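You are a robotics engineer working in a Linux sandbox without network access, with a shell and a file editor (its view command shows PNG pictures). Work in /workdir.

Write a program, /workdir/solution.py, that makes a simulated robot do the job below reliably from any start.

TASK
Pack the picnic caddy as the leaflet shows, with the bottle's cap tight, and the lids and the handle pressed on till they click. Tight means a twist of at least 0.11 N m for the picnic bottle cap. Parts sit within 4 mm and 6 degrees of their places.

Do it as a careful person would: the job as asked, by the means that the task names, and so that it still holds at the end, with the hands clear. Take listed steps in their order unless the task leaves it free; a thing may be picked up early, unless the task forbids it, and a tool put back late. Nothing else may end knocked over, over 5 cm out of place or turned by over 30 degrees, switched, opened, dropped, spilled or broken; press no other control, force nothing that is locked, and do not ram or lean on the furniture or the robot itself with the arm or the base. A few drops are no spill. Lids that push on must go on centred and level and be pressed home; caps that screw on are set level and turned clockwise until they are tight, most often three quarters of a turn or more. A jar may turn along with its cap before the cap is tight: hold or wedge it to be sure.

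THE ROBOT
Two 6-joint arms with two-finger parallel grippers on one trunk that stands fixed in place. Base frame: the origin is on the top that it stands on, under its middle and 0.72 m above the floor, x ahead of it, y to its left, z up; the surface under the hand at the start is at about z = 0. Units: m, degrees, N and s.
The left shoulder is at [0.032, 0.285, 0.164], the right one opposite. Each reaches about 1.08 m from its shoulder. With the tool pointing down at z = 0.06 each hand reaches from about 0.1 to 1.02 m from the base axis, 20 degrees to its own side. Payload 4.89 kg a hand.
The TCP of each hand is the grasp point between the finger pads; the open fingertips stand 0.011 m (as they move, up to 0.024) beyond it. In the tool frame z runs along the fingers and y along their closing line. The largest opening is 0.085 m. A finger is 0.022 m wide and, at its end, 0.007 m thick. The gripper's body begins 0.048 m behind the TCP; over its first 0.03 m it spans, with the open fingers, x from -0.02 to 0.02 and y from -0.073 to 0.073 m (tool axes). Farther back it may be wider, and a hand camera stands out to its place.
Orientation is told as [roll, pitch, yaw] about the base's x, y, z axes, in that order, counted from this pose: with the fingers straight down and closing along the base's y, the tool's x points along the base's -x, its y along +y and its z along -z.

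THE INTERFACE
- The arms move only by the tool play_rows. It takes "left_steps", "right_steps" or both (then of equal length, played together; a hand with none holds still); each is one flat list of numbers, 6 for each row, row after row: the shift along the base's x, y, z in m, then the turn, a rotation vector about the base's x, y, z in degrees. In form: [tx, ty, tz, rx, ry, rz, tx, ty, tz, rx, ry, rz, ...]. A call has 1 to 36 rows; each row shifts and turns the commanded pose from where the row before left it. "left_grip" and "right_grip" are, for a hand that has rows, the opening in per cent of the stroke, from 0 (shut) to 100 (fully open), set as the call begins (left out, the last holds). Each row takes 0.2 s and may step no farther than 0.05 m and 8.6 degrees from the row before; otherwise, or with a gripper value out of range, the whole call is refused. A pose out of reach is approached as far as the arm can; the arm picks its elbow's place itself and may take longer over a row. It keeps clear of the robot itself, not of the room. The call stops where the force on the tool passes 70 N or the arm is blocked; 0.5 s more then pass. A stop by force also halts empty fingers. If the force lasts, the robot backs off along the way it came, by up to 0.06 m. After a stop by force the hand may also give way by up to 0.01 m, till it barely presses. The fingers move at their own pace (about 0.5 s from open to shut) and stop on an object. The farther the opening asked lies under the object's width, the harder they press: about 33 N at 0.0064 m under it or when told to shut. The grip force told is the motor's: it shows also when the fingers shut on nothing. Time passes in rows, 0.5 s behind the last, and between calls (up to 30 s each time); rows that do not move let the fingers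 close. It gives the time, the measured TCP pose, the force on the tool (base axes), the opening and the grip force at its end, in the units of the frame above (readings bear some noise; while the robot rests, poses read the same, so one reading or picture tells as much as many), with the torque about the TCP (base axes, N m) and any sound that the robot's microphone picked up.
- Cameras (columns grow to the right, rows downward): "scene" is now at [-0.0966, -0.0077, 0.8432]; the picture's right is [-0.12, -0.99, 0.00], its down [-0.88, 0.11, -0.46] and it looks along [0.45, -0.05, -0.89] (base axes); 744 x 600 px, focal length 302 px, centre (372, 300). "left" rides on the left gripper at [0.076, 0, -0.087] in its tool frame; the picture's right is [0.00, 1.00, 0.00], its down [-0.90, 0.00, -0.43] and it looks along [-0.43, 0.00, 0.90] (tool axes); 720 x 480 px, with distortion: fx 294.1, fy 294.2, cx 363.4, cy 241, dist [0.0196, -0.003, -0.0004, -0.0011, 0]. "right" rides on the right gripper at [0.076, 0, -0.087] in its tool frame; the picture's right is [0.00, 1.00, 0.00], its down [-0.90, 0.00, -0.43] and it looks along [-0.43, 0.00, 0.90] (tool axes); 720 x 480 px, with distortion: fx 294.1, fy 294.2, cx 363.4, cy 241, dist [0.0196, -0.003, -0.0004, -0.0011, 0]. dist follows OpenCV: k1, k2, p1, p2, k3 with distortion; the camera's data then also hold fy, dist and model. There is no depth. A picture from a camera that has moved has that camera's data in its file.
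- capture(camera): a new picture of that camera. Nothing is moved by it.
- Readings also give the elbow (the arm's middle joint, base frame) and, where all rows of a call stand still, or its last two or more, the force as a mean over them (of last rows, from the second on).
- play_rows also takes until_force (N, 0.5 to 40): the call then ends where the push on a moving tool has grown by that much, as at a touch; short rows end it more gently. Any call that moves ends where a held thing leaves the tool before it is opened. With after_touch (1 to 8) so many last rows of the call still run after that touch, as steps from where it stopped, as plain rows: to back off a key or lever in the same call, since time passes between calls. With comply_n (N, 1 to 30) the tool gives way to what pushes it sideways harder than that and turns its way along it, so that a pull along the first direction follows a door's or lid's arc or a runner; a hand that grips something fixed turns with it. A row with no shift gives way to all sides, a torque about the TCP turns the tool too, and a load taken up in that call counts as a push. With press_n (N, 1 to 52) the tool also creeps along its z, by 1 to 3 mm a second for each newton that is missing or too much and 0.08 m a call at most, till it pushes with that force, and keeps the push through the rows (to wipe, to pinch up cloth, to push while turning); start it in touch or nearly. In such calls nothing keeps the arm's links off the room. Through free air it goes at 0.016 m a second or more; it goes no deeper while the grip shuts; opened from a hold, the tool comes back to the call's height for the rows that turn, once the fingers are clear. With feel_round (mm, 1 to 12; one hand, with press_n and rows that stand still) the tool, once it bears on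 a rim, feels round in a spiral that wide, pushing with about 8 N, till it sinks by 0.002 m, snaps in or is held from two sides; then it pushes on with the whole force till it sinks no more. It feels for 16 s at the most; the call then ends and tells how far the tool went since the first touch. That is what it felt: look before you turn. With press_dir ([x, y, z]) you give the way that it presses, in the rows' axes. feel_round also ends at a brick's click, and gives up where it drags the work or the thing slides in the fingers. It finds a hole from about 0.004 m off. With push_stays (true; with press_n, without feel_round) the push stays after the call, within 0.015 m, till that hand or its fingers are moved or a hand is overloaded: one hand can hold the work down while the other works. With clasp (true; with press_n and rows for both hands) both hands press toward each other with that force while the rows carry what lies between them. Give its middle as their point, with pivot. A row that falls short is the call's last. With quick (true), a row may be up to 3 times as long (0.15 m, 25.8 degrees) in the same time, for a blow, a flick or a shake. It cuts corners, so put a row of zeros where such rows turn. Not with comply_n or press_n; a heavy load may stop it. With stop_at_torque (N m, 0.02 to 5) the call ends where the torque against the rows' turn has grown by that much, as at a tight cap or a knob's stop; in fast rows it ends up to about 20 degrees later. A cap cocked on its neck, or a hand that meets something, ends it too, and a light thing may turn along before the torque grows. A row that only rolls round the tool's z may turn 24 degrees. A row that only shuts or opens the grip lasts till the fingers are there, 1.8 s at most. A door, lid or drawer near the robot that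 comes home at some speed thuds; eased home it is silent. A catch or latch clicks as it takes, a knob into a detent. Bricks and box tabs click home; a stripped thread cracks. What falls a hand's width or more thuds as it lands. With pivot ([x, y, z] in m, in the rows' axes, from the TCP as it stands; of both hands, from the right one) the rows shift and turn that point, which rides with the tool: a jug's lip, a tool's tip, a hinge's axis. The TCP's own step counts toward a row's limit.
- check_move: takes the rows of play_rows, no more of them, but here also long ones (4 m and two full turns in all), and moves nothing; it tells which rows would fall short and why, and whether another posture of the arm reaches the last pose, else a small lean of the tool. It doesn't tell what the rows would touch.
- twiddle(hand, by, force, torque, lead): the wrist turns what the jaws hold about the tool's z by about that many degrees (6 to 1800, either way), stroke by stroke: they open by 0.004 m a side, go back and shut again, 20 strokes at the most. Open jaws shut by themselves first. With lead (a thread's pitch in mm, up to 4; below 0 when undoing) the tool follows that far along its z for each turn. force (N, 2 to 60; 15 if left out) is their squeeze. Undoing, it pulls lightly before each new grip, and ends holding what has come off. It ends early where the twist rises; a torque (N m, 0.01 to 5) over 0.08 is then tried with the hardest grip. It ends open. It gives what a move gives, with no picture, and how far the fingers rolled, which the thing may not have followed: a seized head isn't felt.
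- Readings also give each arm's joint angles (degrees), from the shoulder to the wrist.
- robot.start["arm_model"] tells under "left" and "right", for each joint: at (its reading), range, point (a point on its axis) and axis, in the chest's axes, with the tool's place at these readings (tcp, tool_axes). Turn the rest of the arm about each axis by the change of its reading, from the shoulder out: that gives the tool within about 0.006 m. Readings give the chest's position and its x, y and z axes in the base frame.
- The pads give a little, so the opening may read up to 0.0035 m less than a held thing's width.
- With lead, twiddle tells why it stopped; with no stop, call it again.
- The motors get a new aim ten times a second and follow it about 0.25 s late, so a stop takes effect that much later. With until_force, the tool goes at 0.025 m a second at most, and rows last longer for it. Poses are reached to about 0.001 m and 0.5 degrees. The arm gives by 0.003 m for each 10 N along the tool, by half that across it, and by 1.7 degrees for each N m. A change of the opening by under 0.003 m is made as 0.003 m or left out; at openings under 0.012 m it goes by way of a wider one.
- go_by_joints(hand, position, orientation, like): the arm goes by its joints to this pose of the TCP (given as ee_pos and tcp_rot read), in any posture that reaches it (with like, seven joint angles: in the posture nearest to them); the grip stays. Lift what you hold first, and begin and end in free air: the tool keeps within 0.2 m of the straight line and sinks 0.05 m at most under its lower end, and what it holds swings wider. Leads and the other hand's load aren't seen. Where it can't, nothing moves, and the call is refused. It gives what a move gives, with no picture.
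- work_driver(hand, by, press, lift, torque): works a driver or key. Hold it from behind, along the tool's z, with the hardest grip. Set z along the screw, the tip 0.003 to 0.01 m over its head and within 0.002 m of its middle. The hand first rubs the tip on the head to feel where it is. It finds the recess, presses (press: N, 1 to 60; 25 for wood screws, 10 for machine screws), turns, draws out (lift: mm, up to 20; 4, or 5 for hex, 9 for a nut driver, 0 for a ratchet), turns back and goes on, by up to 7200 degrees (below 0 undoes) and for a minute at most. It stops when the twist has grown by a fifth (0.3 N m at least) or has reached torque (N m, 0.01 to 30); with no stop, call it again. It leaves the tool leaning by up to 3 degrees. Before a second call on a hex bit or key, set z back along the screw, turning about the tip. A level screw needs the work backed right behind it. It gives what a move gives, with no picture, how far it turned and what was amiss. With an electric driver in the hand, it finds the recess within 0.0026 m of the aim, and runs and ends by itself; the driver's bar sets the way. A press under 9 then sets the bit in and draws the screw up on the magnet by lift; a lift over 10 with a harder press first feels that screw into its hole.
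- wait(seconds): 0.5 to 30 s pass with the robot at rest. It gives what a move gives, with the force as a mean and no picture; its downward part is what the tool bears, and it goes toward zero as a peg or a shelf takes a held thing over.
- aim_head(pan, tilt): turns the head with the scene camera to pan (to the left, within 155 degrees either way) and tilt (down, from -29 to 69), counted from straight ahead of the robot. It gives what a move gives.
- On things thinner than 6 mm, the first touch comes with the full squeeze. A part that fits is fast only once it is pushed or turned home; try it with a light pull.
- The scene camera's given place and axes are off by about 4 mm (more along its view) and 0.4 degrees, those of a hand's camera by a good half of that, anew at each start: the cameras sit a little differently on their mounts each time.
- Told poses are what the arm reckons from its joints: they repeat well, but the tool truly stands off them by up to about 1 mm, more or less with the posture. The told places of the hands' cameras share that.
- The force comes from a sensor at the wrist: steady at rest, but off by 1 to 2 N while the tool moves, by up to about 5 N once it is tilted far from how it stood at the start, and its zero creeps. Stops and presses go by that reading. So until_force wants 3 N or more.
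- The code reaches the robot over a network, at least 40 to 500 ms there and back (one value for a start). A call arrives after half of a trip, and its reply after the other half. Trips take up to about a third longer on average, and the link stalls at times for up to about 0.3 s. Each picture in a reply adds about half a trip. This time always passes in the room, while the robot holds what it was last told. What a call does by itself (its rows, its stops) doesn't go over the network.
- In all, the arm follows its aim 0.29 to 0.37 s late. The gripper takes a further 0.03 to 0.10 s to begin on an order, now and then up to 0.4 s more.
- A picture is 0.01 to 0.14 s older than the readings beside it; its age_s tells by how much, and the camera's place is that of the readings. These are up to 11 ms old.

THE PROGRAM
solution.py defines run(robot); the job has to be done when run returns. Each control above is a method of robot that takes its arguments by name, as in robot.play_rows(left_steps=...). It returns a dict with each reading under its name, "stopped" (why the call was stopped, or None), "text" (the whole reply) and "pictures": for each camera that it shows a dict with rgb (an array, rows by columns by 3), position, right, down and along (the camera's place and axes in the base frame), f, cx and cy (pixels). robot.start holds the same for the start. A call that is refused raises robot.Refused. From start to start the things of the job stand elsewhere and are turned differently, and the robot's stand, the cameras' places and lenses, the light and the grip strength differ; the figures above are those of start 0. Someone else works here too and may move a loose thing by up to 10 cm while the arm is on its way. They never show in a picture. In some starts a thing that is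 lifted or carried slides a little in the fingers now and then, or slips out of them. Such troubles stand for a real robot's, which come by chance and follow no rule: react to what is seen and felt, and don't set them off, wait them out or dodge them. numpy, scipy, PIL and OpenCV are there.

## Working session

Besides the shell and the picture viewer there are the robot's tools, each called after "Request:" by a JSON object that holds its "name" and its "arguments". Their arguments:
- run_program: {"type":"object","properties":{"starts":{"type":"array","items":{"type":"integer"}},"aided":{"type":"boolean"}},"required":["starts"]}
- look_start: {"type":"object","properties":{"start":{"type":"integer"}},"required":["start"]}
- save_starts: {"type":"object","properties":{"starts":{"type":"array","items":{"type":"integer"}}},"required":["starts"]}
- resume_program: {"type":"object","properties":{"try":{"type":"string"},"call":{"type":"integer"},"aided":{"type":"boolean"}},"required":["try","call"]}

Start 0 reads:
time_s: 0.0
left_ee_pos: [0.5284, 0.1866, 0.2659]
left_tcp_rot: [0.0, 0.0, -0.1]
left_force: [0.0, 0.0, 0.0]
left_ft_torque: [0.0, 0.0, 0.0]
left_grip_width: 0.0851
left_finger_force: 0.1
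left_joint angles: [11.7, 3.0, 0.0, 98.8, 101.8, 90.0, 11.6]
left_elbow: [0.0809, 0.409, 0.588]
right_ee_pos: [0.4817, -0.2868, 0.2531]
right_tcp_rot: [0.0, -0.1, 0.1]
right_force: [0.0, 0.0, 0.0]
right_ft_torque: [0.0, 0.0, 0.0]
right_grip_width: 0.0851
right_finger_force: 0.0
right_joint angles: [-0.1, -8.2, 0.0, 111.4, 103.3, 90.0, -0.2]
right_elbow: [-0.001, -0.4129, 0.5852]
chest position: [-0.0, 0.0001, 0.164]
chest axes: [[1.0, 0.0, 0.0], [0.0, 1.0, 0.0], [0.0, 0.0, 1.0]]
head pan, tilt: [-6.9, 62.8]
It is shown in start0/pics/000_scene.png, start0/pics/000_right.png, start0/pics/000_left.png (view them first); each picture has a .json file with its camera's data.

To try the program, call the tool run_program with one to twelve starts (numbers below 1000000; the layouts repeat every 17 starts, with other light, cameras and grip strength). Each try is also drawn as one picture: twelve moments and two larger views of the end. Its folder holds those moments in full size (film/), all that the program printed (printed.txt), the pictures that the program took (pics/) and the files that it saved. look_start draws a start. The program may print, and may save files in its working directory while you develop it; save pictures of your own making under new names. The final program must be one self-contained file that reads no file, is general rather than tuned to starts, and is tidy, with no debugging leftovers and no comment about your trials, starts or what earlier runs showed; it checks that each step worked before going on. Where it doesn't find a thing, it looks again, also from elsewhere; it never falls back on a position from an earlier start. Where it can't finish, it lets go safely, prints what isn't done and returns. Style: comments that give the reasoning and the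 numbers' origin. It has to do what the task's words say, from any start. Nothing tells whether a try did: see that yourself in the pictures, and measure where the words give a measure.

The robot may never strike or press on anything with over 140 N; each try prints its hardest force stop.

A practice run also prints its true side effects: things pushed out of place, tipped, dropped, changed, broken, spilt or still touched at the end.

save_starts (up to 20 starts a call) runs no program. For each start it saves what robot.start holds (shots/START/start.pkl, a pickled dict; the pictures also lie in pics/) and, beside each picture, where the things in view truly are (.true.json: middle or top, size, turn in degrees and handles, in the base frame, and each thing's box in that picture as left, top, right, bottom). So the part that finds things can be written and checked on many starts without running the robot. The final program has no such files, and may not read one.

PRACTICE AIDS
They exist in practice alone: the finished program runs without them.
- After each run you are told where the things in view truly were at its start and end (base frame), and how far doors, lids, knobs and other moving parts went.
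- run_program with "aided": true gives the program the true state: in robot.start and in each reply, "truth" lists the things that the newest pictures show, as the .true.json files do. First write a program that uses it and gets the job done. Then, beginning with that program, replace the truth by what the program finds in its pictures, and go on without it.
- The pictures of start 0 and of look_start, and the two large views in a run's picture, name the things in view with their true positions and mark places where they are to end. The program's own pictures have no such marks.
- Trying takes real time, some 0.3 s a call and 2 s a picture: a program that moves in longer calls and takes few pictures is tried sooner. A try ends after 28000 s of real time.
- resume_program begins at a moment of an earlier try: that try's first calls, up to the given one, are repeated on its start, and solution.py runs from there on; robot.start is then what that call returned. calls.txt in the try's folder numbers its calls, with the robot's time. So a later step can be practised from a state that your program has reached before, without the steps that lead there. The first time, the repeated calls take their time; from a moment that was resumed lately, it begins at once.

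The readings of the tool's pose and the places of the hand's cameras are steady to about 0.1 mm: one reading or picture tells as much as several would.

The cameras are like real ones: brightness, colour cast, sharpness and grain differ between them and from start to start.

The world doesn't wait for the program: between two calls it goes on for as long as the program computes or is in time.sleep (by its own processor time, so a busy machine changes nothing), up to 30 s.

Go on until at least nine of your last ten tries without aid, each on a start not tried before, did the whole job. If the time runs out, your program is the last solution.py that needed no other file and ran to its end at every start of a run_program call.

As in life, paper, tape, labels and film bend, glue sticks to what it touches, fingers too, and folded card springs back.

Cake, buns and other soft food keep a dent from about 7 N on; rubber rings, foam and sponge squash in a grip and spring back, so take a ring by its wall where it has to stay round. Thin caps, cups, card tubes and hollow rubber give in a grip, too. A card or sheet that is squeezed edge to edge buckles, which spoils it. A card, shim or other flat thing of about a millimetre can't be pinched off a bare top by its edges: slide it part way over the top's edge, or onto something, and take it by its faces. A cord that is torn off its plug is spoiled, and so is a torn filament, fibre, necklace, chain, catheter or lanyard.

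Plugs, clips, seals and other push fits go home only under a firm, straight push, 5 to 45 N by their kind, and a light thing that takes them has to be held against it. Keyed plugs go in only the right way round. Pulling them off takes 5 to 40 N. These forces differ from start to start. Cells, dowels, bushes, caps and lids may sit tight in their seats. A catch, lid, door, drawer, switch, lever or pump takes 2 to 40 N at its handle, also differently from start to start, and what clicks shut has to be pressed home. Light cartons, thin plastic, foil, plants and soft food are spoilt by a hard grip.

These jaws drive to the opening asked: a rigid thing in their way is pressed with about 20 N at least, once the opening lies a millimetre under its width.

```bash
cd /workdir; ls -laR . | head -50; cat start0/pics/*.json; nproc; free -g; python3 -V
```

```text
.:
total 16
drwxr-xr-x  4 agent agent 4096 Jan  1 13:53 .
drwxr-xr-x 22 root  root  4096 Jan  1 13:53 ..
drwxr-xr-x  2 agent agent 4096 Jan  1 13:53 pics
drwxr-xr-x  3 agent agent 4096 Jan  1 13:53 start0

./pics:
total 8
drwxr-xr-x 2 agent agent 4096 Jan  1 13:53 .
drwxr-xr-x 4 agent agent 4096 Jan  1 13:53 ..

./start0:
total 12
drwxr-xr-x 3 agent agent 4096 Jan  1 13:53 .
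drwxr-xr-x 4 agent agent 4096 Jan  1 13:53 ..
drwxr-xr-x 2 agent agent 4096 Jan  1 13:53 pics

./start0/pics:
total 1472
drwxr-xr-x 2 agent agent   4096 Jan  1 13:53 .
drwxr-xr-x 3 agent agent   4096 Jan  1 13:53 ..
-rw-r--r-- 1 agent agent    271 Jan  1  1970 000_left.json
-rw-r--r-- 1 agent agent 490343 Jan  1  1970 000_left.png
-rw-r--r-- 1 agent agent    273 Jan  1  1970 000_right.json
-rw-r--r-- 1 agent agent 396607 Jan  1  1970 000_right.png
-rw-r--r-- 1 agent agent    201 Jan  1  1970 000_scene.json
-rw-r--r-- 1 agent agent 596571 Jan  1  1970 000_scene.png
{"position": [0.4537, 0.1871, 0.3528], "right": [0.0, 1.0, 0.0011], "down": [0.9029, -0.0005, 0.4299], "along": [0.4299, 0.0009, -0.9029], "f": 294.1, "cx": 363.4, "cy": 241.0, "fy": 294.2, "dist": [0.0196, -0.003, -0.0004, -0.0011, 0], "model": "radial", "age_s": 0.034}{"position": [0.4061, -0.2868, 0.3402], "right": [-0.0029, 1.0, 0.0014], "down": [0.9019, 0.0019, 0.432], "along": [0.432, 0.0025, -0.9019], "f": 294.1, "cx": 363.4, "cy": 241.0, "fy": 294.2, "dist": [0.0196, -0.003, -0.0004, -0.0011, 0], "model": "radial", "age_s": 0.023}{"position": [-0.0966, -0.0077, 0.8432], "right": [-0.1199, -0.9928, 0.0], "down": [-0.8833, 0.1067, -0.4565], "along": [0.4533, -0.0547, -0.8897], "f": 302.1, "cx": 372.0, "cy": 300.0, "age_s": 0.044}2
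               total        used        free      shared  buff/cache   available
Mem:               3           0           3           0           0           3
Swap:              0           0           0
Python 3.13.15
```

View /workdir/start0/pics/000_scene.png

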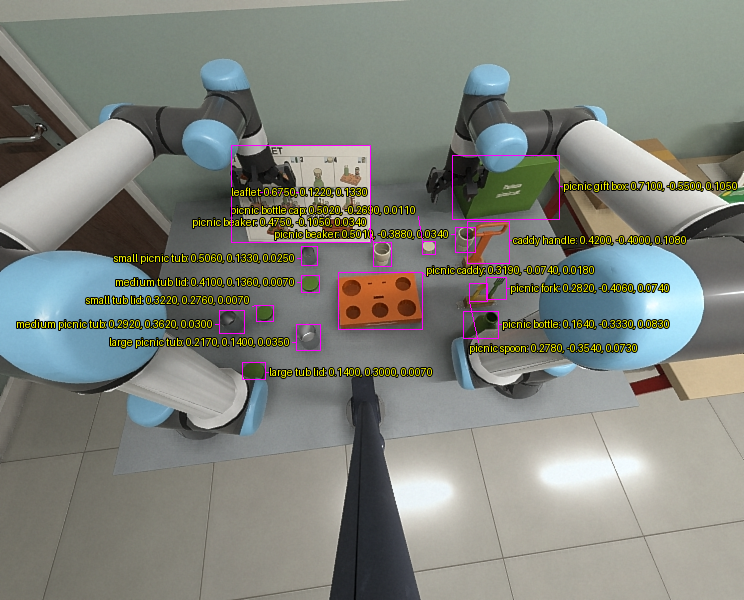

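View /workdir/start0/pics/000_right.png

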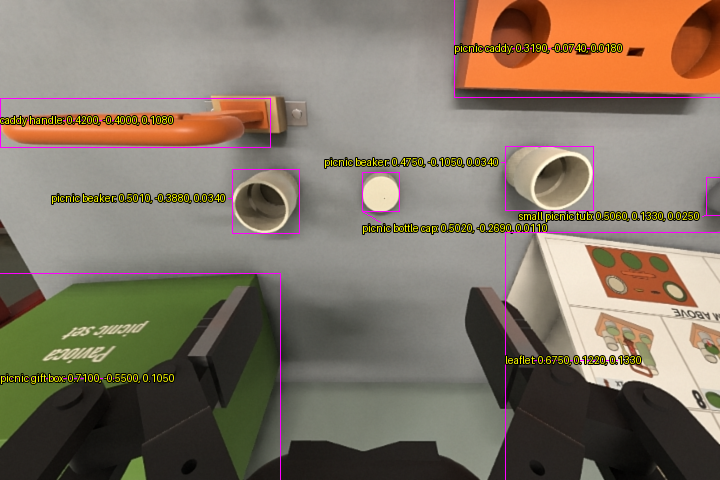

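View /workdir/start0/pics/000_left.png

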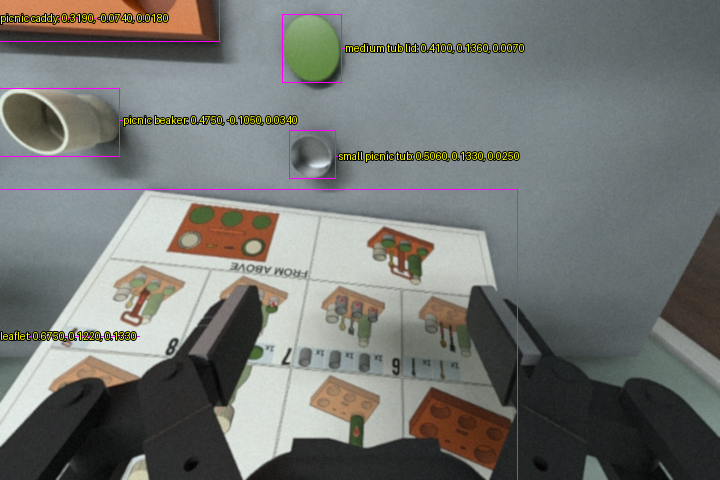

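Request:
{"name": "save_starts", "arguments": {"starts": [0,1,2,3,4,5,6,7,8,9,10,11,12,13,14,15,16]}}

```text
shots/0: start.pkl, pics/000_scene.true.json, pics/000_right.true.json, pics/000_left.true.json
shots/1: start.pkl, pics/000_scene.true.json, pics/000_right.true.json, pics/000_left.true.json
shots/2: start.pkl, pics/000_scene.true.json, pics/000_right.true.json, pics/000_left.true.json
shots/3: start.pkl, pics/000_scene.true.json, pics/000_right.true.json, pics/000_left.true.json
shots/4: start.pkl, pics/000_scene.true.json, pics/000_right.true.json, pics/000_left.true.json
shots/5: start.pkl, pics/000_scene.true.json, pics/000_right.true.json, pics/000_left.true.json
shots/6: start.pkl, pics/000_scene.true.json, pics/000_right.true.json, pics/000_left.true.json
shots/7: start.pkl, pics/000_scene.true.json, pics/000_right.true.json, pics/000_left.true.json
shots/8: start.pkl, pics/000_scene.true.json, pics/000_right.true.json, pics/000_left.true.json
shots/9: start.pkl, pics/000_scene.true.json, pics/000_right.true.json, pics/000_left.true.json
shots/10: start.pkl, pics/000_scene.true.json, pics/000_right.true.json, pics/000_left.true.json
shots/11: start.pkl, pics/000_scene.true.json, pics/000_right.true.json, pics/000_left.true.json
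shots/12: start.pkl, pics/000_scene.true.json, pics/000_right.true.json, pics/000_left.true.json
shots/13: start.pkl, pics/000_scene.true.json, pics/000_right.true.json, pics/000_left.true.json
shots/14: start.pkl, pics/000_scene.true.json, pics/000_right.true.json, pics/000_left.true.json
shots/15: start.pkl, pics/000_scene.true.json, pics/000_right.true.json, pics/000_left.true.json
shots/16: start.pkl, pics/000_scene.true.json, pics/000_right.true.json, pics/000_left.true.json
```

```bash
cd /workdir; ls -R shots/0; cat shots/0/pics/000_scene.true.json; echo; python3 -c "
import pickle
d=pickle.load(open('shots/0/start.pkl','rb'))
for k,v in d.items():
    if k=='pictures':
        for c,p in v.items(): print(c,{a:(b if a!='rgb' else b.shape) for a,b in p.items()})
    else: print(k,':',v)
"; pip list 2>/dev/null
```

```text
shots/0:
pics
start.pkl

shots/0/pics:
000_left.json
000_left.png
000_left.true.json
000_right.json
000_right.png
000_right.true.json
000_scene.json
000_scene.png
000_scene.true.json
{"time_s": 0.0, "things": [{"name": "picnic caddy", "centre": [0.319, -0.074, 0.018], "size": [0.24, 0.16, 0.036], "yaw": -92.0, "tilt": 0, "foot_top_z": [0.0, 0.036], "box": [338, 272, 422, 329]}, {"name": "small picnic tub", "centre": [0.506, 0.133, 0.025], "size": [0.042, 0.042, 0.05], "yaw": -103.0, "tilt": 0, "foot_top_z": [0.0, 0.05], "box": [301, 246, 317, 265]}, {"name": "medium picnic tub", "centre": [0.292, 0.362, 0.03], "size": [0.048, 0.048, 0.06], "yaw": 83.0, "tilt": 0, "foot_top_z": [0.0, 0.06], "box": [219, 310, 244, 333]}, {"name": "large picnic tub", "centre": [0.217, 0.14, 0.035], "size": [0.054, 0.054, 0.07], "yaw": -172.0, "tilt": 0, "foot_top_z": [0.0, 0.07], "box": [296, 324, 320, 350]}, {"name": "picnic bottle", "centre": [0.164, -0.333, 0.083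], "size": [0.056, 0.056, 0.166], "yaw": 50.0, "tilt": 0, "foot_top_z": [0.0, 0.166], "box": [463, 311, 498, 338]}, {"name": "picnic beaker", "centre": [0.501, -0.388, 0.034], "size": [0.054, 0.054, 0.068], "yaw": -21.0, "tilt": 0, "foot_top_z": [0.0, 0.068], "box": [455, 227, 475, 252]}, {"name": "picnic beaker", "centre": [0.475, -0.105, 0.034], "size": [0.054, 0.054, 0.068], "yaw": 56.0, "tilt": 0, "foot_top_z": [0.0, 0.068], "box": [373, 242, 391, 266]}, {"name": "picnic fork", "centre": [0.282, -0.406, 0.074], "size": [0.024, 0.005, 0.137], "yaw": -90.0, "tilt": 2, "foot_top_z": [0.005, 0.142], "box": [486, 277, 506, 299]}, {"name": "picnic spoon", "centre": [0.278, -0.354, 0.073], "size": [0.028, 0.006, 0.136], "yaw": -90.0, "tilt": 2, "foot_top_z": [0.005, 0.141], "box": [469, 283, 487, 301]}, {"name": "small tub lid", "centre": [0.322, 0.276, 0.007], "size": [0.049, 0.049, 0.013], "yaw": -14.0, "tilt": 0, "foot_top_z": [0.0, 0.013], "box": [256, 305, 273, 321]}, {"name": "medium tub lid", "centre": [0.41, 0.136, 0.007], "size": [0.055, 0.055, 0.013], "yaw": -12.0, "tilt": 0, "foot_top_z": [0.0, 0.013], "box": [301, 275, 319, 292]}, {"name": "large tub lid", "centre": [0.14, 0.3, 0.007], "size": [0.061, 0.061, 0.013], "yaw": -66.0, "tilt": 0, "foot_top_z": [0.0, 0.013], "box": [242, 362, 265, 379]}, {"name": "picnic bottle cap", "centre": [0.502, -0.269, 0.011], "size": [0.041, 0.041, 0.021], "yaw": -84.0, "tilt": 0, "foot_top_z": [0.0, 0.021], "box": [422, 241, 435, 254]}, {"name": "caddy handle", "centre": [0.42, -0.4, 0.108], "size": [0.101, 0.024, 0.203], "yaw": -90.0, "tilt": 0, "foot_top_z": [0.006, 0.209], "box": [467, 221, 509, 263]}, {"name": "leaflet", "centre": [0.675, 0.122, 0.133], "size": [0.42, 0.193, 0.265], "yaw": -97.0, "tilt": 0, "foot_top_z": [0.0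, 0.265], "box": [231, 145, 370, 242]}, {"name": "picnic gift box", "centre": [0.71, -0.55, 0.105], "size": [0.25, 0.17, 0.21], "yaw": -86.0, "tilt": 0, "foot_top_z": [0.0, 0.21], "box": [452, 155, 559, 219]}]}
stopped : None
text : time_s: 0.0
left_ee_pos: [0.5284, 0.1866, 0.2659]
left_tcp_rot: [0.0, 0.0, -0.1]
left_force: [0.0, 0.0, 0.0]
left_ft_torque: [0.0, 0.0, 0.0]
left_grip_width: 0.0851
left_finger_force: 0.1
left_joint angles: [11.7, 3.0, 0.0, 98.8, 101.8, 90.0, 11.6]
left_elbow: [0.0809, 0.409, 0.588]
right_ee_pos: [0.4817, -0.2868, 0.2531]
right_tcp_rot: [0.0, -0.1, 0.1]
right_force: [0.0, 0.0, 0.0]
right_ft_torque: [0.0, 0.0, 0.0]
right_grip_width: 0.0851
right_finger_force: 0.0
right_joint angles: [-0.1, -8.2, 0.0, 111.4, 103.3, 90.0, -0.2]
right_elbow: [-0.001, -0.4129, 0.5852]
chest position: [-0.0, 0.0001, 0.164]
chest axes: [[1.0, 0.0, 0.0], [0.0, 1.0, 0.0], [0.0, 0.0, 1.0]]
head pan, tilt: [-6.9, 62.8]
time_s : 0.0
left_ee_pos : [0.5284, 0.1866, 0.2659]
left_tcp_rot : [0.0, 0.0, -0.1]
left_force : [0.0, 0.0, 0.0]
left_ft_torque : [0.0, 0.0, 0.0]
left_grip_width : 0.0851
left_finger_force : 0.1
left_joint angles : [11.7, 3.0, 0.0, 98.8, 101.8, 90.0, 11.6]
left_elbow : [0.0809, 0.409, 0.588]
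right_ee_pos : [0.4817, -0.2868, 0.2531]
right_tcp_rot : [0.0, -0.1, 0.1]
right_force : [0.0, 0.0, 0.0]
right_ft_torque : [0.0, 0.0, 0.0]
right_grip_width : 0.0851
right_finger_force : 0.0
right_joint angles : [-0.1, -8.2, 0.0, 111.4, 103.3, 90.0, -0.2]
right_elbow : [-0.001, -0.4129, 0.5852]
chest position : [-0.0, 0.0001, 0.164]
chest axes : [[1.0, 0.0, 0.0], [0.0, 1.0, 0.0], [0.0, 0.0, 1.0]]
head pan, tilt : [-6.9, 62.8]
scene {'position': array([-0.0966, -0.0077,  0.8432]), 'right': array([-0.1199, -0.9928,  0.    ]), 'down': array([-0.8833,  0.1067, -0.4565]), 'along': array([ 0.4533, -0.0547, -0.8897]), 'f': 302.1, 'cx': 372.0, 'cy': 300.0, 'age_s': 0.044, 'rgb': (600, 744, 3)}
right {'position': array([ 0.4061, -0.2868,  0.3402]), 'right': array([-0.0029,  1.    ,  0.0014]), 'down': array([0.9019, 0.0019, 0.432 ]), 'along': array([ 0.432 ,  0.0025, -0.9019]), 'f': 294.1, 'cx': 363.4, 'cy': 241.0, 'fy': 294.2, 'dist': array([ 0.0196, -0.003 , -0.0004, -0.0011,  0.    ]), 'model': 'radial', 'age_s': 0.023, 'rgb': (480, 720, 3)}
left {'position': array([0.4537, 0.1871, 0.3528]), 'right': array([0.    , 1.    , 0.0011]), 'down': array([ 9.029e-01, -5.000e-04,  4.299e-01]), 'along': array([ 4.299e-01,  9.000e-04, -9.029e-01]), 'f': 294.1, 'cx': 363.4, 'cy': 241.0, 'fy': 294.2, 'dist': array([ 0.0196, -0.003 , -0.0004, -0.0011,  0.    ]), 'model': 'radial', 'age_s': 0.034, 'rgb': (480, 720, 3)}
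arm_model : {'left': {'at': [11.67, 3.02, 0.0, 98.8, 101.77, 89.99, 11.57], 'range': [[-170.0, 170.0], [-95.0, 112.0], [0.0, 0.0], [2.0, 164.0], [-66.0, 273.0], [-170.0, 170.0], [-175.0, 175.0]], 'point': [[0.06, 0.42, 0.0], [0.0321, 0.2849, 0.0], [0.0321, 0.2849, 0.0], [0.0805, 0.4086, 0.4244], [0.4563, 0.331, 0.3442], [0.4306, 0.2067, 0.3442], [0.5285, 0.1864, 0.2441]], 'axis': [[0.0, 0.0, -1.0], [0.2022, 0.9793, 0.0], [0.0, 0.0, 0.0], [0.2022, 0.9793, 0.0], [-0.2022, -0.9793, 0.0], [0.9793, -0.2022, -0.0008], [0.0008, -0.0001, 1.0]], 'slides': [False, False, False, False, False, False, False], 'tcp': [0.5284, 0.1865, 0.102], 'tool_axes': [[-1.0, 0.0016, 0.0008], [0.0016, 1.0, 0.0], [-0.0008, 0.0001, -1.0]]}, 'right': {'at': [-0.13, -8.19, 0.0, 111.41, 103.29, 89.95, -0.22], 'range': [[-170.0, 170.0], [-95.0, 112.0], [0.0, 0.0], [2.0, 164.0], [-66.0, 273.0], [-170.0, 170.0], [-175.0, 175.0]], 'point': [[0.06, -0.42, 0.0], [0.0603, -0.282, 0.0], [0.0603, -0.282, 0.0], [-0.0006, -0.4129, 0.4207], [0.3811, -0.4137, 0.3311], [0.3813, -0.2867, 0.3311], [0.4815, -0.2868, 0.2312]], 'axis': [[0.0, 0.0, 1.0], [0.0022, 1.0, 0.0], [0.0, 0.0, 0.0], [0.0022, 1.0, 0.0], [-0.0022, -1.0, 0.0], [-1.0, 0.0022, -0.0012], [0.0012, 0.0008, -1.0]], 'slides': [False, False, False, False, False, False, False], 'tcp': [0.4816, -0.2867, 0.0891], 'tool_axes': [[-1.0, -0.0016, -0.0012], [-0.0016, 1.0, 0.0008], [0.0012, 0.0008, -1.0]]}}
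```

```bash
cd /workdir; cat > mont.py <<'E'
import cv2, numpy as np, pickle, sys
def load(s): return pickle.load(open(f'shots/{s}/start.pkl','rb'))
ims=[]
for s in range(17):
    d=load(s); im=d['pictures']['scene']['rgb'][:,:,::-1].copy()
    im=im[100:450,130:630]
    im=cv2.resize(im,None,fx=1.5,fy=1.5,interpolation=cv2.INTER_CUBIC)
    cv2.putText(im,str(s),(10,30),0,1,(0,0,255),2)
    ims.append(im)
ims.append(ims[0]*0)
for k in range(3):
    g=ims[k*6:k*6+6]
    cv2.imwrite(f'/tmp/m{k}.png',np.vstack([np.hstack(g[i*2:i*2+2]) for i in range(3)]))
E
python3 mont.py; python3 -c "
import json
for s in range(17):
    t=json.load(open(f'/workdir/shots/{s}/pics/000_scene.true.json'))['things']
    print('---',s)
    for o in t: print('  ',o['name'],o['centre'],o['size'],o['yaw'],o['tilt'],o['foot_top_z'], {k:v for k,v in o.items() if k not in ('name','centre','size','yaw','tilt','foot_top_z','box')})
"
```

```text
--- 0
   picnic caddy [0.319, -0.074, 0.018] [0.24, 0.16, 0.036] -92.0 0 [0.0, 0.036] {}
   small picnic tub [0.506, 0.133, 0.025] [0.042, 0.042, 0.05] -103.0 0 [0.0, 0.05] {}
   medium picnic tub [0.292, 0.362, 0.03] [0.048, 0.048, 0.06] 83.0 0 [0.0, 0.06] {}
   large picnic tub [0.217, 0.14, 0.035] [0.054, 0.054, 0.07] -172.0 0 [0.0, 0.07] {}
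   picnic bottle [0.164, -0.333, 0.083] [0.056, 0.056, 0.166] 50.0 0 [0.0, 0.166] {}
   picnic beaker [0.501, -0.388, 0.034] [0.054, 0.054, 0.068] -21.0 0 [0.0, 0.068] {}
   picnic beaker [0.475, -0.105, 0.034] [0.054, 0.054, 0.068] 56.0 0 [0.0, 0.068] {}
   picnic fork [0.282, -0.406, 0.074] [0.024, 0.005, 0.137] -90.0 2 [0.005, 0.142] {}
   picnic spoon [0.278, -0.354, 0.073] [0.028, 0.006, 0.136] -90.0 2 [0.005, 0.141] {}
   small tub lid [0.322, 0.276, 0.007] [0.049, 0.049, 0.013] -14.0 0 [0.0, 0.013] {}
   medium tub lid [0.41, 0.136, 0.007] [0.055, 0.055, 0.013] -12.0 0 [0.0, 0.013] {}
   large tub lid [0.14, 0.3, 0.007] [0.061, 0.061, 0.013] -66.0 0 [0.0, 0.013] {}
   picnic bottle cap [0.502, -0.269, 0.011] [0.041, 0.041, 0.021] -84.0 0 [0.0, 0.021] {}
   caddy handle [0.42, -0.4, 0.108] [0.101, 0.024, 0.203] -90.0 0 [0.006, 0.209] {}
   leaflet [0.675, 0.122, 0.133] [0.42, 0.193, 0.265] -97.0 0 [0.0, 0.265] {}
   picnic gift box [0.71, -0.55, 0.105] [0.25, 0.17, 0.21] -86.0 0 [0.0, 0.21] {}
--- 1
   picnic caddy [0.409, -0.218, 0.018] [0.24, 0.16, 0.036] -178.0 0 [0.0, 0.036] {}
   small picnic tub [0.12, -0.075, 0.025] [0.042, 0.042, 0.05] 101.0 0 [0.0, 0.05] {}
   medium picnic tub [0.349, 0.121, 0.03] [0.048, 0.048, 0.06] -72.0 0 [0.0, 0.06] {}
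   large picnic tub [0.421, 0.303, 0.035] [0.054, 0.054, 0.07] 23.0 0 [0.0, 0.07] {}
   picnic bottle [0.581, -0.327, 0.083] [0.056, 0.056, 0.166] -168.0 0 [0.0, 0.166] {}
   picnic beaker [0.175, -0.519, 0.034] [0.054, 0.054, 0.068] 170.0 0 [0.0, 0.068] {}
   picnic beaker [0.52, -0.04, 0.034] [0.054, 0.054, 0.068] -69.0 0 [0.0, 0.068] {}
   picnic fork [0.283, -0.556, 0.074] [0.024, 0.005, 0.137] -90.0 2 [0.005, 0.142] {}
   picnic spoon [0.278, -0.504, 0.073] [0.028, 0.006, 0.136] -90.0 2 [0.005, 0.141] {}
   small tub lid [0.47, 0.098, 0.007] [0.049, 0.049, 0.013] -95.0 0 [0.0, 0.013] {}
   medium tub lid [0.328, -0.052, 0.007] [0.055, 0.055, 0.013] -73.0 0 [0.0, 0.013] {}
   large tub lid [0.253, 0.118, 0.007] [0.061, 0.061, 0.013] 6.0 0 [0.0, 0.013] {}
   picnic bottle cap [0.182, -0.323, 0.011] [0.041, 0.041, 0.021] -147.0 0 [0.0, 0.021] {}
   caddy handle [0.42, -0.55, 0.108] [0.101, 0.024, 0.203] -90.0 0 [0.006, 0.209] {}
   leaflet [0.681, 0.017, 0.133] [0.42, 0.193, 0.265] -91.0 0 [0.0, 0.265] {}
   picnic gift box [0.71, -0.7, 0.105] [0.25, 0.17, 0.21] -86.0 0 [0.0, 0.21] {}
--- 2
   picnic caddy [0.37, 0.005, 0.018] [0.24, 0.16, 0.036] 176.0 0 [0.0, 0.036] {}
   small picnic tub [0.215, -0.136, 0.025] [0.042, 0.042, 0.05] 15.0 0 [0.0, 0.05] {}
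   medium picnic tub [0.392, 0.465, 0.03] [0.048, 0.048, 0.06] -51.0 0 [0.0, 0.06] {}
   large picnic tub [0.353, 0.281, 0.035] [0.054, 0.054, 0.07] -25.0 0 [0.0, 0.07] {}
   picnic bottle [0.277, -0.534, 0.083] [0.056, 0.056, 0.166] 169.0 0 [0.0, 0.166] {}
   picnic beaker [0.558, -0.292, 0.034] [0.054, 0.054, 0.068] -50.0 0 [0.0, 0.068] {}
   picnic beaker [0.21, 0.162, 0.034] [0.054, 0.054, 0.068] 81.0 0 [0.0, 0.068] {}
   picnic fork [0.282, -0.406, 0.074] [0.024, 0.005, 0.137] -90.0 2 [0.005, 0.142] {}
   picnic spoon [0.278, -0.354, 0.073] [0.028, 0.006, 0.136] -90.0 2 [0.005, 0.141] {}
   small tub lid [0.445, 0.294, 0.007] [0.049, 0.049, 0.013] 113.0 0 [0.0, 0.013] {}
   medium tub lid [0.278, 0.425, 0.007] [0.055, 0.055, 0.013] -129.0 0 [0.0, 0.013] {}
   large tub lid [0.219, 0.264, 0.007] [0.061, 0.061, 0.013] -47.0 0 [0.0, 0.013] {}
   picnic bottle cap [0.145, -0.301, 0.011] [0.041, 0.041, 0.021] 32.0 0 [0.0, 0.021] {}
   caddy handle [0.42, -0.4, 0.108] [0.101, 0.024, 0.203] -90.0 0 [0.006, 0.209] {}
   leaflet [0.67, 0.256, 0.133] [0.42, 0.193, 0.265] -91.0 0 [0.0, 0.265] {}
--- 3
   picnic caddy [0.319, -0.044, 0.018] [0.24, 0.16, 0.036] 10.0 0 [0.0, 0.036] {}
   small picnic tub [0.429, 0.129, 0.025] [0.042, 0.042, 0.05] 90.0 0 [0.0, 0.05] {}
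   medium picnic tub [0.346, 0.328, 0.03] [0.048, 0.048, 0.06] 117.0 0 [0.0, 0.06] {}
   large picnic tub [0.305, 0.138, 0.035] [0.054, 0.054, 0.07] -92.0 0 [0.0, 0.07] {}
   picnic bottle [0.424, -0.203, 0.083] [0.056, 0.056, 0.166] -100.0 0 [0.0, 0.166] {}
   picnic beaker [0.511, 0.047, 0.034] [0.054, 0.054, 0.068] 131.0 0 [0.0, 0.068] {}
   picnic fork [0.282, -0.456, 0.074] [0.024, 0.005, 0.137] -90.0 2 [0.005, 0.142] {}
   picnic spoon [0.278, -0.404, 0.073] [0.028, 0.006, 0.136] -90.0 2 [0.005, 0.141] {}
   small tub lid [0.505, 0.223, 0.007] [0.049, 0.049, 0.013] 86.0 0 [0.0, 0.013] {}
   medium tub lid [0.18, 0.139, 0.007] [0.055, 0.055, 0.013] 2.0 0 [0.0, 0.013] {}
   large tub lid [0.173, 0.296, 0.007] [0.061, 0.061, 0.013] 1.0 0 [0.0, 0.013] {}
   picnic bottle cap [0.315, -0.29, 0.011] [0.041, 0.041, 0.021] 23.0 0 [0.0, 0.021] {}
   caddy handle [0.42, -0.45, 0.108] [0.101, 0.024, 0.203] -90.0 0 [0.006, 0.209] {}
   leaflet [0.668, 0.211, 0.133] [0.42, 0.193, 0.265] -92.0 0 [0.0, 0.265] {}
   picnic gift box [0.71, -0.6, 0.105] [0.25, 0.17, 0.21] -86.0 0 [0.0, 0.21] {}
--- 4
   picnic caddy [0.395, 0.264, 0.018] [0.24, 0.16, 0.036] -6.0 0 [0.0, 0.036] {}
   small picnic tub [0.17, 0.254, 0.025] [0.042, 0.042, 0.05] 141.0 0 [0.0, 0.05] {}
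   large picnic tub [0.303, 0.601, 0.035] [0.054, 0.054, 0.07] -152.0 0 [0.0, 0.07] {}
   picnic bottle [0.568, 0.073, 0.083] [0.056, 0.056, 0.166] -24.0 0 [0.0, 0.166] {}
   picnic beaker [0.143, 0.08, 0.034] [0.054, 0.054, 0.068] 9.0 0 [0.0, 0.068] {}
   picnic beaker [0.44, 0.058, 0.034] [0.054, 0.054, 0.068] 38.0 0 [0.0, 0.068] {}
   picnic fork [0.282, -0.156, 0.074] [0.024, 0.005, 0.137] -90.0 2 [0.005, 0.142] {}
   picnic spoon [0.278, -0.104, 0.073] [0.028, 0.006, 0.136] -90.0 2 [0.005, 0.141] {}
   small tub lid [0.307, 0.402, 0.007] [0.049, 0.049, 0.013] 172.0 0 [0.0, 0.013] {}
   medium tub lid [0.201, 0.383, 0.007] [0.055, 0.055, 0.013] 106.0 0 [0.0, 0.013] {}
   large tub lid [0.111, 0.554, 0.007] [0.061, 0.061, 0.013] -154.0 0 [0.0, 0.013] {}
   picnic bottle cap [0.14, -0.112, 0.011] [0.041, 0.041, 0.021] -34.0 0 [0.0, 0.021] {}
   caddy handle [0.42, -0.15, 0.108] [0.101, 0.024, 0.203] -90.0 0 [0.006, 0.209] {}
   leaflet [0.664, 0.384, 0.133] [0.42, 0.193, 0.265] -86.0 0 [0.0, 0.265] {}
--- 5
   picnic caddy [0.365, -0.232, 0.018] [0.24, 0.16, 0.036] -87.0 0 [0.0, 0.036] {}
   small picnic tub [0.442, -0.007, 0.025] [0.042, 0.042, 0.05] -122.0 0 [0.0, 0.05] {}
   medium picnic tub [0.476, 0.234, 0.03] [0.048, 0.048, 0.06] -132.0 0 [0.0, 0.06] {}
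   large picnic tub [0.28, 0.221, 0.035] [0.054, 0.054, 0.07] -96.0 0 [0.0, 0.07] {}
   picnic bottle [0.588, -0.24, 0.083] [0.056, 0.056, 0.166] 175.0 0 [0.0, 0.166] {}
   picnic beaker [0.428, -0.439, 0.034] [0.054, 0.054, 0.068] 164.0 0 [0.0, 0.068] {}
   picnic beaker [0.421, 0.125, 0.034] [0.054, 0.054, 0.068] -132.0 0 [0.0, 0.068] {}
   small tub lid [0.08, -0.1, 0.007] [0.049, 0.049, 0.013] -28.0 0 [0.0, 0.013] {}
   medium tub lid [0.198, -0.116, 0.007] [0.055, 0.055, 0.013] 1.0 0 [0.0, 0.013] {}
   large tub lid [0.299, 0.013, 0.007] [0.061, 0.061, 0.013] -52.0 0 [0.0, 0.013] {}
   picnic bottle cap [0.145, -0.226, 0.011] [0.041, 0.041, 0.021] 89.0 0 [0.0, 0.021] {}
   caddy handle [0.42, -0.55, 0.108] [0.101, 0.024, 0.203] -90.0 0 [0.006, 0.209] {}
   leaflet [0.663, 0.043, 0.133] [0.42, 0.193, 0.265] -82.0 0 [0.0, 0.265] {}
   picnic gift box [0.71, -0.7, 0.105] [0.25, 0.17, 0.21] -86.0 0 [0.0, 0.21] {}
--- 6
   picnic caddy [0.466, -0.039, 0.018] [0.24, 0.16, 0.036] 89.0 0 [0.0, 0.036] {}
   small picnic tub [0.2, 0.204, 0.025] [0.042, 0.042, 0.05] 16.0 0 [0.0, 0.05] {}
   medium picnic tub [0.294, 0.364, 0.03] [0.048, 0.048, 0.06] 9.0 0 [0.0, 0.06] {}
   large picnic tub [0.346, 0.268, 0.035] [0.054, 0.054, 0.07] 20.0 0 [0.0, 0.07] {}
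   picnic bottle [0.234, 0.022, 0.083] [0.056, 0.056, 0.166] -75.0 0 [0.0, 0.166] {}
   picnic beaker [0.156, -0.097, 0.034] [0.054, 0.054, 0.068] -7.0 0 [0.0, 0.068] {}
   picnic beaker [0.493, 0.204, 0.034] [0.054, 0.054, 0.068] 86.0 0 [0.0, 0.068] {}
   picnic fork [0.282, -0.356, 0.074] [0.024, 0.005, 0.137] -90.0 2 [0.005, 0.142] {}
   picnic spoon [0.278, -0.304, 0.073] [0.028, 0.006, 0.136] -90.0 2 [0.005, 0.141] {}
   small tub lid [0.516, 0.321, 0.007] [0.049, 0.049, 0.013] -157.0 0 [0.0, 0.013] {}
   medium tub lid [0.292, 0.135, 0.007] [0.055, 0.055, 0.013] -150.0 0 [0.0, 0.013] {}
   large tub lid [0.403, 0.139, 0.007] [0.061, 0.061, 0.013] -118.0 0 [0.0, 0.013] {}
   picnic bottle cap [0.339, 0.049, 0.011] [0.041, 0.041, 0.021] 172.0 0 [0.0, 0.021] {}
   caddy handle [0.42, -0.35, 0.108] [0.101, 0.024, 0.203] -90.0 0 [0.006, 0.209] {}
   leaflet [0.666, 0.318, 0.133] [0.42, 0.193, 0.265] -92.0 0 [0.0, 0.265] {}
--- 7
   picnic caddy [0.316, -0.027, 0.018] [0.24, 0.16, 0.036] 175.0 0 [0.0, 0.036] {}
   small picnic tub [0.401, 0.105, 0.025] [0.042, 0.042, 0.05] 163.0 0 [0.0, 0.05] {}
   medium picnic tub [0.507, 0.244, 0.03] [0.048, 0.048, 0.06] 52.0 0 [0.0, 0.06] {}
   large picnic tub [0.531, -0.044, 0.035] [0.054, 0.054, 0.07] 55.0 0 [0.0, 0.07] {}
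   picnic bottle [0.516, -0.259, 0.083] [0.056, 0.056, 0.166] 32.0 0 [0.0, 0.166] {}
   picnic beaker [0.334, 0.204, 0.034] [0.054, 0.054, 0.068] -5.0 0 [0.0, 0.068] {}
   picnic fork [0.282, -0.356, 0.074] [0.024, 0.005, 0.137] -90.0 2 [0.005, 0.142] {}
   picnic spoon [0.278, -0.304, 0.073] [0.028, 0.006, 0.136] -90.0 2 [0.005, 0.141] {}
   small tub lid [0.402, 0.32, 0.007] [0.049, 0.049, 0.013] -59.0 0 [0.0, 0.013] {}
   medium tub lid [0.312, 0.333, 0.007] [0.055, 0.055, 0.013] -178.0 0 [0.0, 0.013] {}
   large tub lid [0.121, 0.158, 0.007] [0.061, 0.061, 0.013] -29.0 0 [0.0, 0.013] {}
   picnic bottle cap [0.499, -0.345, 0.011] [0.041, 0.041, 0.021] 43.0 0 [0.0, 0.021] {}
   caddy handle [0.42, -0.35, 0.108] [0.101, 0.024, 0.203] -90.0 0 [0.006, 0.209] {}
   leaflet [0.679, 0.253, 0.133] [0.42, 0.193, 0.265] -94.0 0 [0.0, 0.265] {}
   picnic gift box [0.71, -0.5, 0.105] [0.25, 0.17, 0.21] -86.0 0 [0.0, 0.21] {}
--- 8
   picnic caddy [0.278, -0.11, 0.018] [0.24, 0.16, 0.036] -179.0 0 [0.0, 0.036] {}
   small picnic tub [0.332, 0.043, 0.025] [0.042, 0.042, 0.05] 12.0 0 [0.0, 0.05] {}
   medium picnic tub [0.296, 0.282, 0.03] [0.048, 0.048, 0.06] 171.0 0 [0.0, 0.06] {}
   large picnic tub [0.441, 0.048, 0.035] [0.054, 0.054, 0.07] -162.0 0 [0.0, 0.07] {}
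   picnic bottle [0.539, -0.272, 0.083] [0.056, 0.056, 0.166] -11.0 0 [0.0, 0.166] {}
   picnic beaker [0.348, 0.193, 0.034] [0.054, 0.054, 0.068] -135.0 0 [0.0, 0.068] {}
   small tub lid [0.41, 0.299, 0.007] [0.049, 0.049, 0.013] -84.0 0 [0.0, 0.013] {}
   medium tub lid [0.485, 0.203, 0.007] [0.055, 0.055, 0.013] -103.0 0 [0.0, 0.013] {}
   large tub lid [0.42, 0.384, 0.007] [0.061, 0.061, 0.013] 77.0 0 [0.0, 0.013] {}
   picnic bottle cap [0.545, -0.474, 0.011] [0.041, 0.041, 0.021] 150.0 0 [0.0, 0.021] {}
   caddy handle [0.42, -0.4, 0.108] [0.101, 0.024, 0.203] -90.0 0 [0.006, 0.209] {}
   leaflet [0.667, 0.264, 0.133] [0.42, 0.193, 0.265] -92.0 0 [0.0, 0.265] {}
   tumbler shipping case [0.7, -1.04, 0.068] [0.24, 0.18, 0.135] -87.0 0 [0.0, 0.135] {}
   picnic gift box [0.71, -0.55, 0.105] [0.25, 0.17, 0.21] -86.0 0 [0.0, 0.21] {}
--- 9
   picnic caddy [0.287, 0.027, 0.018] [0.24, 0.16, 0.036] -2.0 0 [0.0, 0.036] {}
   medium picnic tub [0.489, 0.088, 0.03] [0.048, 0.048, 0.06] 112.0 0 [0.0, 0.06] {}
   large picnic tub [0.477, -0.126, 0.035] [0.054, 0.054, 0.07] -71.0 0 [0.0, 0.07] {}
   picnic bottle [0.581, -0.108, 0.083] [0.056, 0.056, 0.166] 43.0 0 [0.0, 0.166] {}
   picnic beaker [0.32, -0.175, 0.034] [0.054, 0.054, 0.068] 148.0 0 [0.0, 0.068] {}
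   picnic beaker [0.509, 0.19, 0.034] [0.054, 0.054, 0.068] -51.0 0 [0.0, 0.068] {}
   picnic fork [0.282, -0.356, 0.074] [0.024, 0.005, 0.137] -90.0 2 [0.005, 0.142] {}
   picnic spoon [0.278, -0.304, 0.073] [0.028, 0.006, 0.136] -90.0 2 [0.005, 0.141] {}
   small tub lid [0.339, 0.168, 0.007] [0.049, 0.049, 0.013] -108.0 0 [0.0, 0.013] {}
   large tub lid [0.494, 0.414, 0.007] [0.061, 0.061, 0.013] -107.0 0 [0.0, 0.013] {}
   picnic bottle cap [0.172, -0.247, 0.011] [0.041, 0.041, 0.021] 22.0 0 [0.0, 0.021] {}
   caddy handle [0.42, -0.35, 0.108] [0.101, 0.024, 0.203] -90.0 0 [0.006, 0.209] {}
   leaflet [0.687, 0.227, 0.133] [0.42, 0.193, 0.265] -95.0 0 [0.0, 0.265] {}
   picnic gift box [0.71, -0.5, 0.105] [0.25, 0.17, 0.21] -86.0 0 [0.0, 0.21] {}
--- 10
   picnic caddy [0.358, -0.075, 0.018] [0.24, 0.16, 0.036] -92.0 0 [0.0, 0.036] {}
   small picnic tub [0.387, 0.228, 0.025] [0.042, 0.042, 0.05] -34.0 0 [0.0, 0.05] {}
   medium picnic tub [0.482, 0.13, 0.03] [0.048, 0.048, 0.06] -119.0 0 [0.0, 0.06] {}
   large picnic tub [0.523, -0.037, 0.035] [0.054, 0.054, 0.07] -144.0 0 [0.0, 0.07] {}
   picnic bottle [0.546, -0.255, 0.083] [0.056, 0.056, 0.166] 149.0 0 [0.0, 0.166] {}
   picnic beaker [0.212, -0.019, 0.034] [0.054, 0.054, 0.068] 170.0 0 [0.0, 0.068] {}
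   picnic beaker [0.428, 0.387, 0.034] [0.054, 0.054, 0.068] -22.0 0 [0.0, 0.068] {}
   picnic fork [0.282, -0.456, 0.074] [0.024, 0.005, 0.137] -90.0 2 [0.005, 0.142] {}
   picnic spoon [0.278, -0.404, 0.073] [0.028, 0.006, 0.136] -90.0 2 [0.005, 0.141] {}
   small tub lid [0.207, 0.125, 0.007] [0.049, 0.049, 0.013] 13.0 0 [0.0, 0.013] {}
   medium tub lid [0.609, -0.116, 0.007] [0.055, 0.055, 0.013] -169.0 0 [0.0, 0.013] {}
   large tub lid [0.301, 0.299, 0.007] [0.061, 0.061, 0.013] 4.0 0 [0.0, 0.013] {}
   picnic bottle cap [0.637, -0.366, 0.011] [0.041, 0.041, 0.021] -1.0 0 [0.0, 0.021] {}
   caddy handle [0.42, -0.45, 0.108] [0.101, 0.024, 0.203] -90.0 0 [0.006, 0.209] {}
   leaflet [0.703, 0.165, 0.133] [0.42, 0.193, 0.265] -94.0 0 [0.0, 0.265] {}
   picnic gift box [0.71, -0.6, 0.105] [0.25, 0.17, 0.21] -86.0 0 [0.0, 0.21] {}
--- 11
   picnic caddy [0.355, -0.07, 0.018] [0.24, 0.16, 0.036] -16.0 0 [0.0, 0.036] {}
   small picnic tub [0.388, 0.104, 0.025] [0.042, 0.042, 0.05] 157.0 0 [0.0, 0.05] {}
   medium picnic tub [0.413, 0.349, 0.03] [0.048, 0.048, 0.06] -118.0 0 [0.0, 0.06] {}
   large picnic tub [0.092, 0.234, 0.035] [0.054, 0.054, 0.07] 32.0 0 [0.0, 0.07] {}
   picnic bottle [0.122, 0.024, 0.083] [0.056, 0.056, 0.166] -129.0 0 [0.0, 0.166] {}
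   picnic beaker [0.558, -0.143, 0.034] [0.054, 0.054, 0.068] 59.0 0 [0.0, 0.068] {}
   picnic beaker [0.362, 0.214, 0.034] [0.054, 0.054, 0.068] 111.0 0 [0.0, 0.068] {}
   picnic fork [0.232, -0.406, 0.074] [0.024, 0.005, 0.137] -90.0 2 [0.005, 0.142] {}
   picnic spoon [0.228, -0.354, 0.073] [0.028, 0.006, 0.136] -90.0 2 [0.005, 0.141] {}
   small tub lid [0.481, 0.193, 0.007] [0.049, 0.049, 0.013] 67.0 0 [0.0, 0.013] {}
   medium tub lid [0.218, 0.11, 0.007] [0.055, 0.055, 0.013] -75.0 0 [0.0, 0.013] {}
   large tub lid [0.179, 0.23, 0.007] [0.061, 0.061, 0.013] -4.0 0 [0.0, 0.013] {}
   picnic bottle cap [0.423, -0.272, 0.011] [0.041, 0.041, 0.021] -132.0 0 [0.0, 0.021] {}
   caddy handle [0.37, -0.4, 0.108] [0.101, 0.024, 0.203] -90.0 0 [0.006, 0.209] {}
   leaflet [0.636, 0.225, 0.133] [0.42, 0.193, 0.265] -93.0 0 [0.0, 0.265] {}
--- 12
   picnic caddy [0.437, -0.225, 0.018] [0.24, 0.16, 0.036] 89.0 0 [0.0, 0.036] {}
   small picnic tub [0.213, -0.305, 0.025] [0.042, 0.042, 0.05] -93.0 0 [0.0, 0.05] {}
   medium picnic tub [0.433, 0.135, 0.03] [0.048, 0.048, 0.06] 124.0 0 [0.0, 0.06] {}
   large picnic tub [0.387, 0.039, 0.035] [0.054, 0.054, 0.07] -140.0 0 [0.0, 0.07] {}
   picnic bottle [0.144, -0.516, 0.083] [0.056, 0.056, 0.166] -141.0 0 [0.0, 0.166] {}
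   picnic beaker [0.295, -0.424, 0.034] [0.054, 0.054, 0.068] -48.0 0 [0.0, 0.068] {}
   picnic beaker [0.251, -0.15, 0.034] [0.054, 0.054, 0.068] -32.0 0 [0.0, 0.068] {}
   picnic fork [0.282, -0.556, 0.074] [0.024, 0.005, 0.137] -90.0 2 [0.005, 0.142] {}
   picnic spoon [0.278, -0.504, 0.073] [0.028, 0.006, 0.136] -90.0 2 [0.005, 0.141] {}
   small tub lid [0.41, 0.256, 0.007] [0.049, 0.049, 0.013] 59.0 0 [0.0, 0.013] {}
   medium tub lid [0.136, 0.06, 0.007] [0.055, 0.055, 0.013] 31.0 0 [0.0, 0.013] {}
   large tub lid [0.219, 0.226, 0.007] [0.061, 0.061, 0.013] 114.0 0 [0.0, 0.013] {}
   picnic bottle cap [0.603, -0.34, 0.011] [0.041, 0.041, 0.021] 49.0 0 [0.0, 0.021] {}
   caddy handle [0.42, -0.55, 0.108] [0.101, 0.024, 0.203] -90.0 0 [0.006, 0.209] {}
   leaflet [0.671, 0.072, 0.133] [0.42, 0.193, 0.265] -81.0 0 [0.0, 0.265] {}
--- 13
   picnic caddy [0.361, 0.029, 0.018] [0.24, 0.16, 0.036] 179.0 0 [0.0, 0.036] {}
   small picnic tub [0.237, -0.1, 0.025] [0.042, 0.042, 0.05] 21.0 0 [0.0, 0.05] {}
   medium picnic tub [0.134, 0.08, 0.03] [0.048, 0.048, 0.06] -110.0 0 [0.0, 0.06] {}
   large picnic tub [0.302, 0.384, 0.035] [0.054, 0.054, 0.07] -107.0 0 [0.0, 0.07] {}
   picnic bottle [0.518, -0.215, 0.027] [0.056, 0.056, 0.166] 70.0 90 [-0.005, 0.06] {}
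   picnic beaker [0.494, -0.135, 0.034] [0.054, 0.054, 0.068] 166.0 0 [0.0, 0.068] {}
   picnic beaker [0.346, 0.161, 0.034] [0.054, 0.054, 0.068] 172.0 0 [0.0, 0.068] {}
   picnic fork [0.232, -0.406, 0.074] [0.024, 0.005, 0.137] -90.0 2 [0.005, 0.142] {}
   picnic spoon [0.228, -0.354, 0.073] [0.028, 0.006, 0.136] -90.0 2 [0.005, 0.141] {}
   small tub lid [0.28, 0.257, 0.007] [0.049, 0.049, 0.013] -105.0 0 [0.0, 0.013] {}
   medium tub lid [0.53, -0.079, 0.007] [0.055, 0.055, 0.013] -90.0 0 [0.0, 0.013] {}
   large tub lid [0.183, 0.334, 0.007] [0.061, 0.061, 0.013] 16.0 0 [0.0, 0.013] {}
   picnic bottle cap [0.454, -0.304, 0.011] [0.041, 0.041, 0.021] 84.0 0 [0.0, 0.021] {}
   caddy handle [0.37, -0.4, 0.108] [0.101, 0.024, 0.203] -90.0 0 [0.006, 0.209] {}
   leaflet [0.622, 0.244, 0.133] [0.42, 0.193, 0.265] -86.0 0 [0.0, 0.265] {}
--- 14
   picnic caddy [0.324, -0.241, 0.018] [0.24, 0.16, 0.036] 160.0 0 [0.0, 0.036] {}
   small picnic tub [0.452, 0.019, 0.025] [0.042, 0.042, 0.05] 70.0 0 [0.0, 0.05] {}
   medium picnic tub [0.1, 0.111, 0.03] [0.048, 0.048, 0.06] 165.0 0 [0.0, 0.06] {}
   large picnic tub [0.186, 0.301, 0.035] [0.054, 0.054, 0.07] -143.0 0 [0.0, 0.07] {}
   picnic bottle [0.583, -0.413, 0.083] [0.056, 0.056, 0.166] -139.0 0 [0.0, 0.166] {}
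   picnic beaker [0.539, -0.223, 0.034] [0.054, 0.054, 0.068] 137.0 0 [0.0, 0.068] {}
   picnic beaker [0.322, 0.207, 0.034] [0.054, 0.054, 0.068] 6.0 0 [0.0, 0.068] {}
   small tub lid [0.282, -0.054, 0.007] [0.049, 0.049, 0.013] 178.0 0 [0.0, 0.013] {}
   medium tub lid [0.492, 0.225, 0.007] [0.055, 0.055, 0.013] -52.0 0 [0.0, 0.013] {}
   large tub lid [0.063, -0.09, 0.007] [0.061, 0.061, 0.013] -169.0 0 [0.0, 0.013] {}
   picnic bottle cap [0.237, -0.615, 0.011] [0.041, 0.041, 0.021] 18.0 0 [0.0, 0.021] {}
   picnic gift box [0.71, -0.7, 0.105] [0.25, 0.17, 0.21] -86.0 0 [0.0, 0.21] {}
   leaflet [0.679, 0.087, 0.133] [0.42, 0.193, 0.265] -91.0 0 [0.0, 0.265] {}
--- 15
   picnic caddy [0.289, -0.136, 0.018] [0.24, 0.16, 0.036] 130.0 0 [0.0, 0.036] {}
   small picnic tub [0.539, 0.343, 0.025] [0.042, 0.042, 0.05] -175.0 0 [0.0, 0.05] {}
   medium picnic tub [0.401, 0.171, 0.03] [0.048, 0.048, 0.06] 78.0 0 [0.0, 0.06] {}
   large picnic tub [0.328, 0.285, 0.035] [0.054, 0.054, 0.07] 73.0 0 [0.0, 0.07] {}
   picnic bottle [0.506, -0.055, 0.083] [0.056, 0.056, 0.166] 129.0 0 [0.0, 0.166] {}
   picnic beaker [0.509, -0.165, 0.034] [0.054, 0.054, 0.068] -69.0 0 [0.0, 0.068] {}
   picnic beaker [0.42, 0.071, 0.034] [0.054, 0.054, 0.068] -176.0 0 [0.0, 0.068] {}
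   picnic fork [0.282, -0.406, 0.074] [0.024, 0.005, 0.137] -90.0 2 [0.005, 0.142] {}
   picnic spoon [0.278, -0.354, 0.073] [0.028, 0.006, 0.136] -90.0 2 [0.005, 0.141] {}
   small tub lid [0.243, 0.208, 0.007] [0.049, 0.049, 0.013] 174.0 0 [0.0, 0.013] {}
   medium tub lid [0.177, 0.095, 0.007] [0.055, 0.055, 0.013] -136.0 0 [0.0, 0.013] {}
   large tub lid [0.234, 0.442, 0.007] [0.061, 0.061, 0.013] 142.0 0 [0.0, 0.013] {}
   picnic bottle cap [0.35, -0.497, 0.011] [0.041, 0.041, 0.021] -112.0 0 [0.0, 0.021] {}
   caddy handle [0.42, -0.4, 0.108] [0.101, 0.024, 0.203] -90.0 0 [0.006, 0.209] {}
   leaflet [0.685, 0.234, 0.133] [0.42, 0.193, 0.265] -89.0 0 [0.0, 0.265] {}
   picnic gift box [0.71, -0.55, 0.105] [0.25, 0.17, 0.21] -86.0 0 [0.0, 0.21] {}
--- 16
   picnic caddy [0.281, -0.241, 0.018] [0.24, 0.16, 0.036] 146.0 0 [0.0, 0.036] {}
   small picnic tub [0.257, 0.168, 0.025] [0.042, 0.042, 0.05] -84.0 0 [0.0, 0.05] {}
   medium picnic tub [0.331, 0.37, 0.03] [0.048, 0.048, 0.06] 125.0 0 [0.0, 0.06] {}
   large picnic tub [0.426, -0.053, 0.035] [0.054, 0.054, 0.07] 156.0 0 [0.0, 0.07] {}
   picnic bottle [0.519, -0.23, 0.083] [0.056, 0.056, 0.166] 143.0 0 [0.0, 0.166] {}
   picnic beaker [0.187, -0.05, 0.034] [0.054, 0.054, 0.068] -113.0 0 [0.0, 0.068] {}
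   picnic beaker [0.222, 0.251, 0.034] [0.054, 0.054, 0.068] 76.0 0 [0.0, 0.068] {}
   small tub lid [0.35, 0.16, 0.007] [0.049, 0.049, 0.013] 180.0 0 [0.0, 0.013] {}
   medium tub lid [0.437, 0.177, 0.007] [0.055, 0.055, 0.013] -91.0 0 [0.0, 0.013] {}
   large tub lid [0.256, 0.068, 0.007] [0.061, 0.061, 0.013] -53.0 0 [0.0, 0.013] {}
   picnic bottle cap [0.443, -0.491, 0.011] [0.041, 0.041, 0.021] -56.0 0 [0.0, 0.021] {}
   caddy handle [0.37, -0.45, 0.108] [0.101, 0.024, 0.203] -90.0 0 [0.006, 0.209] {}
   leaflet [0.648, 0.132, 0.133] [0.42, 0.193, 0.265] -87.0 0 [0.0, 0.265] {}
   picnic gift box [0.66, -0.6, 0.105] [0.25, 0.17, 0.21] -86.0 0 [0.0, 0.21] {}
```

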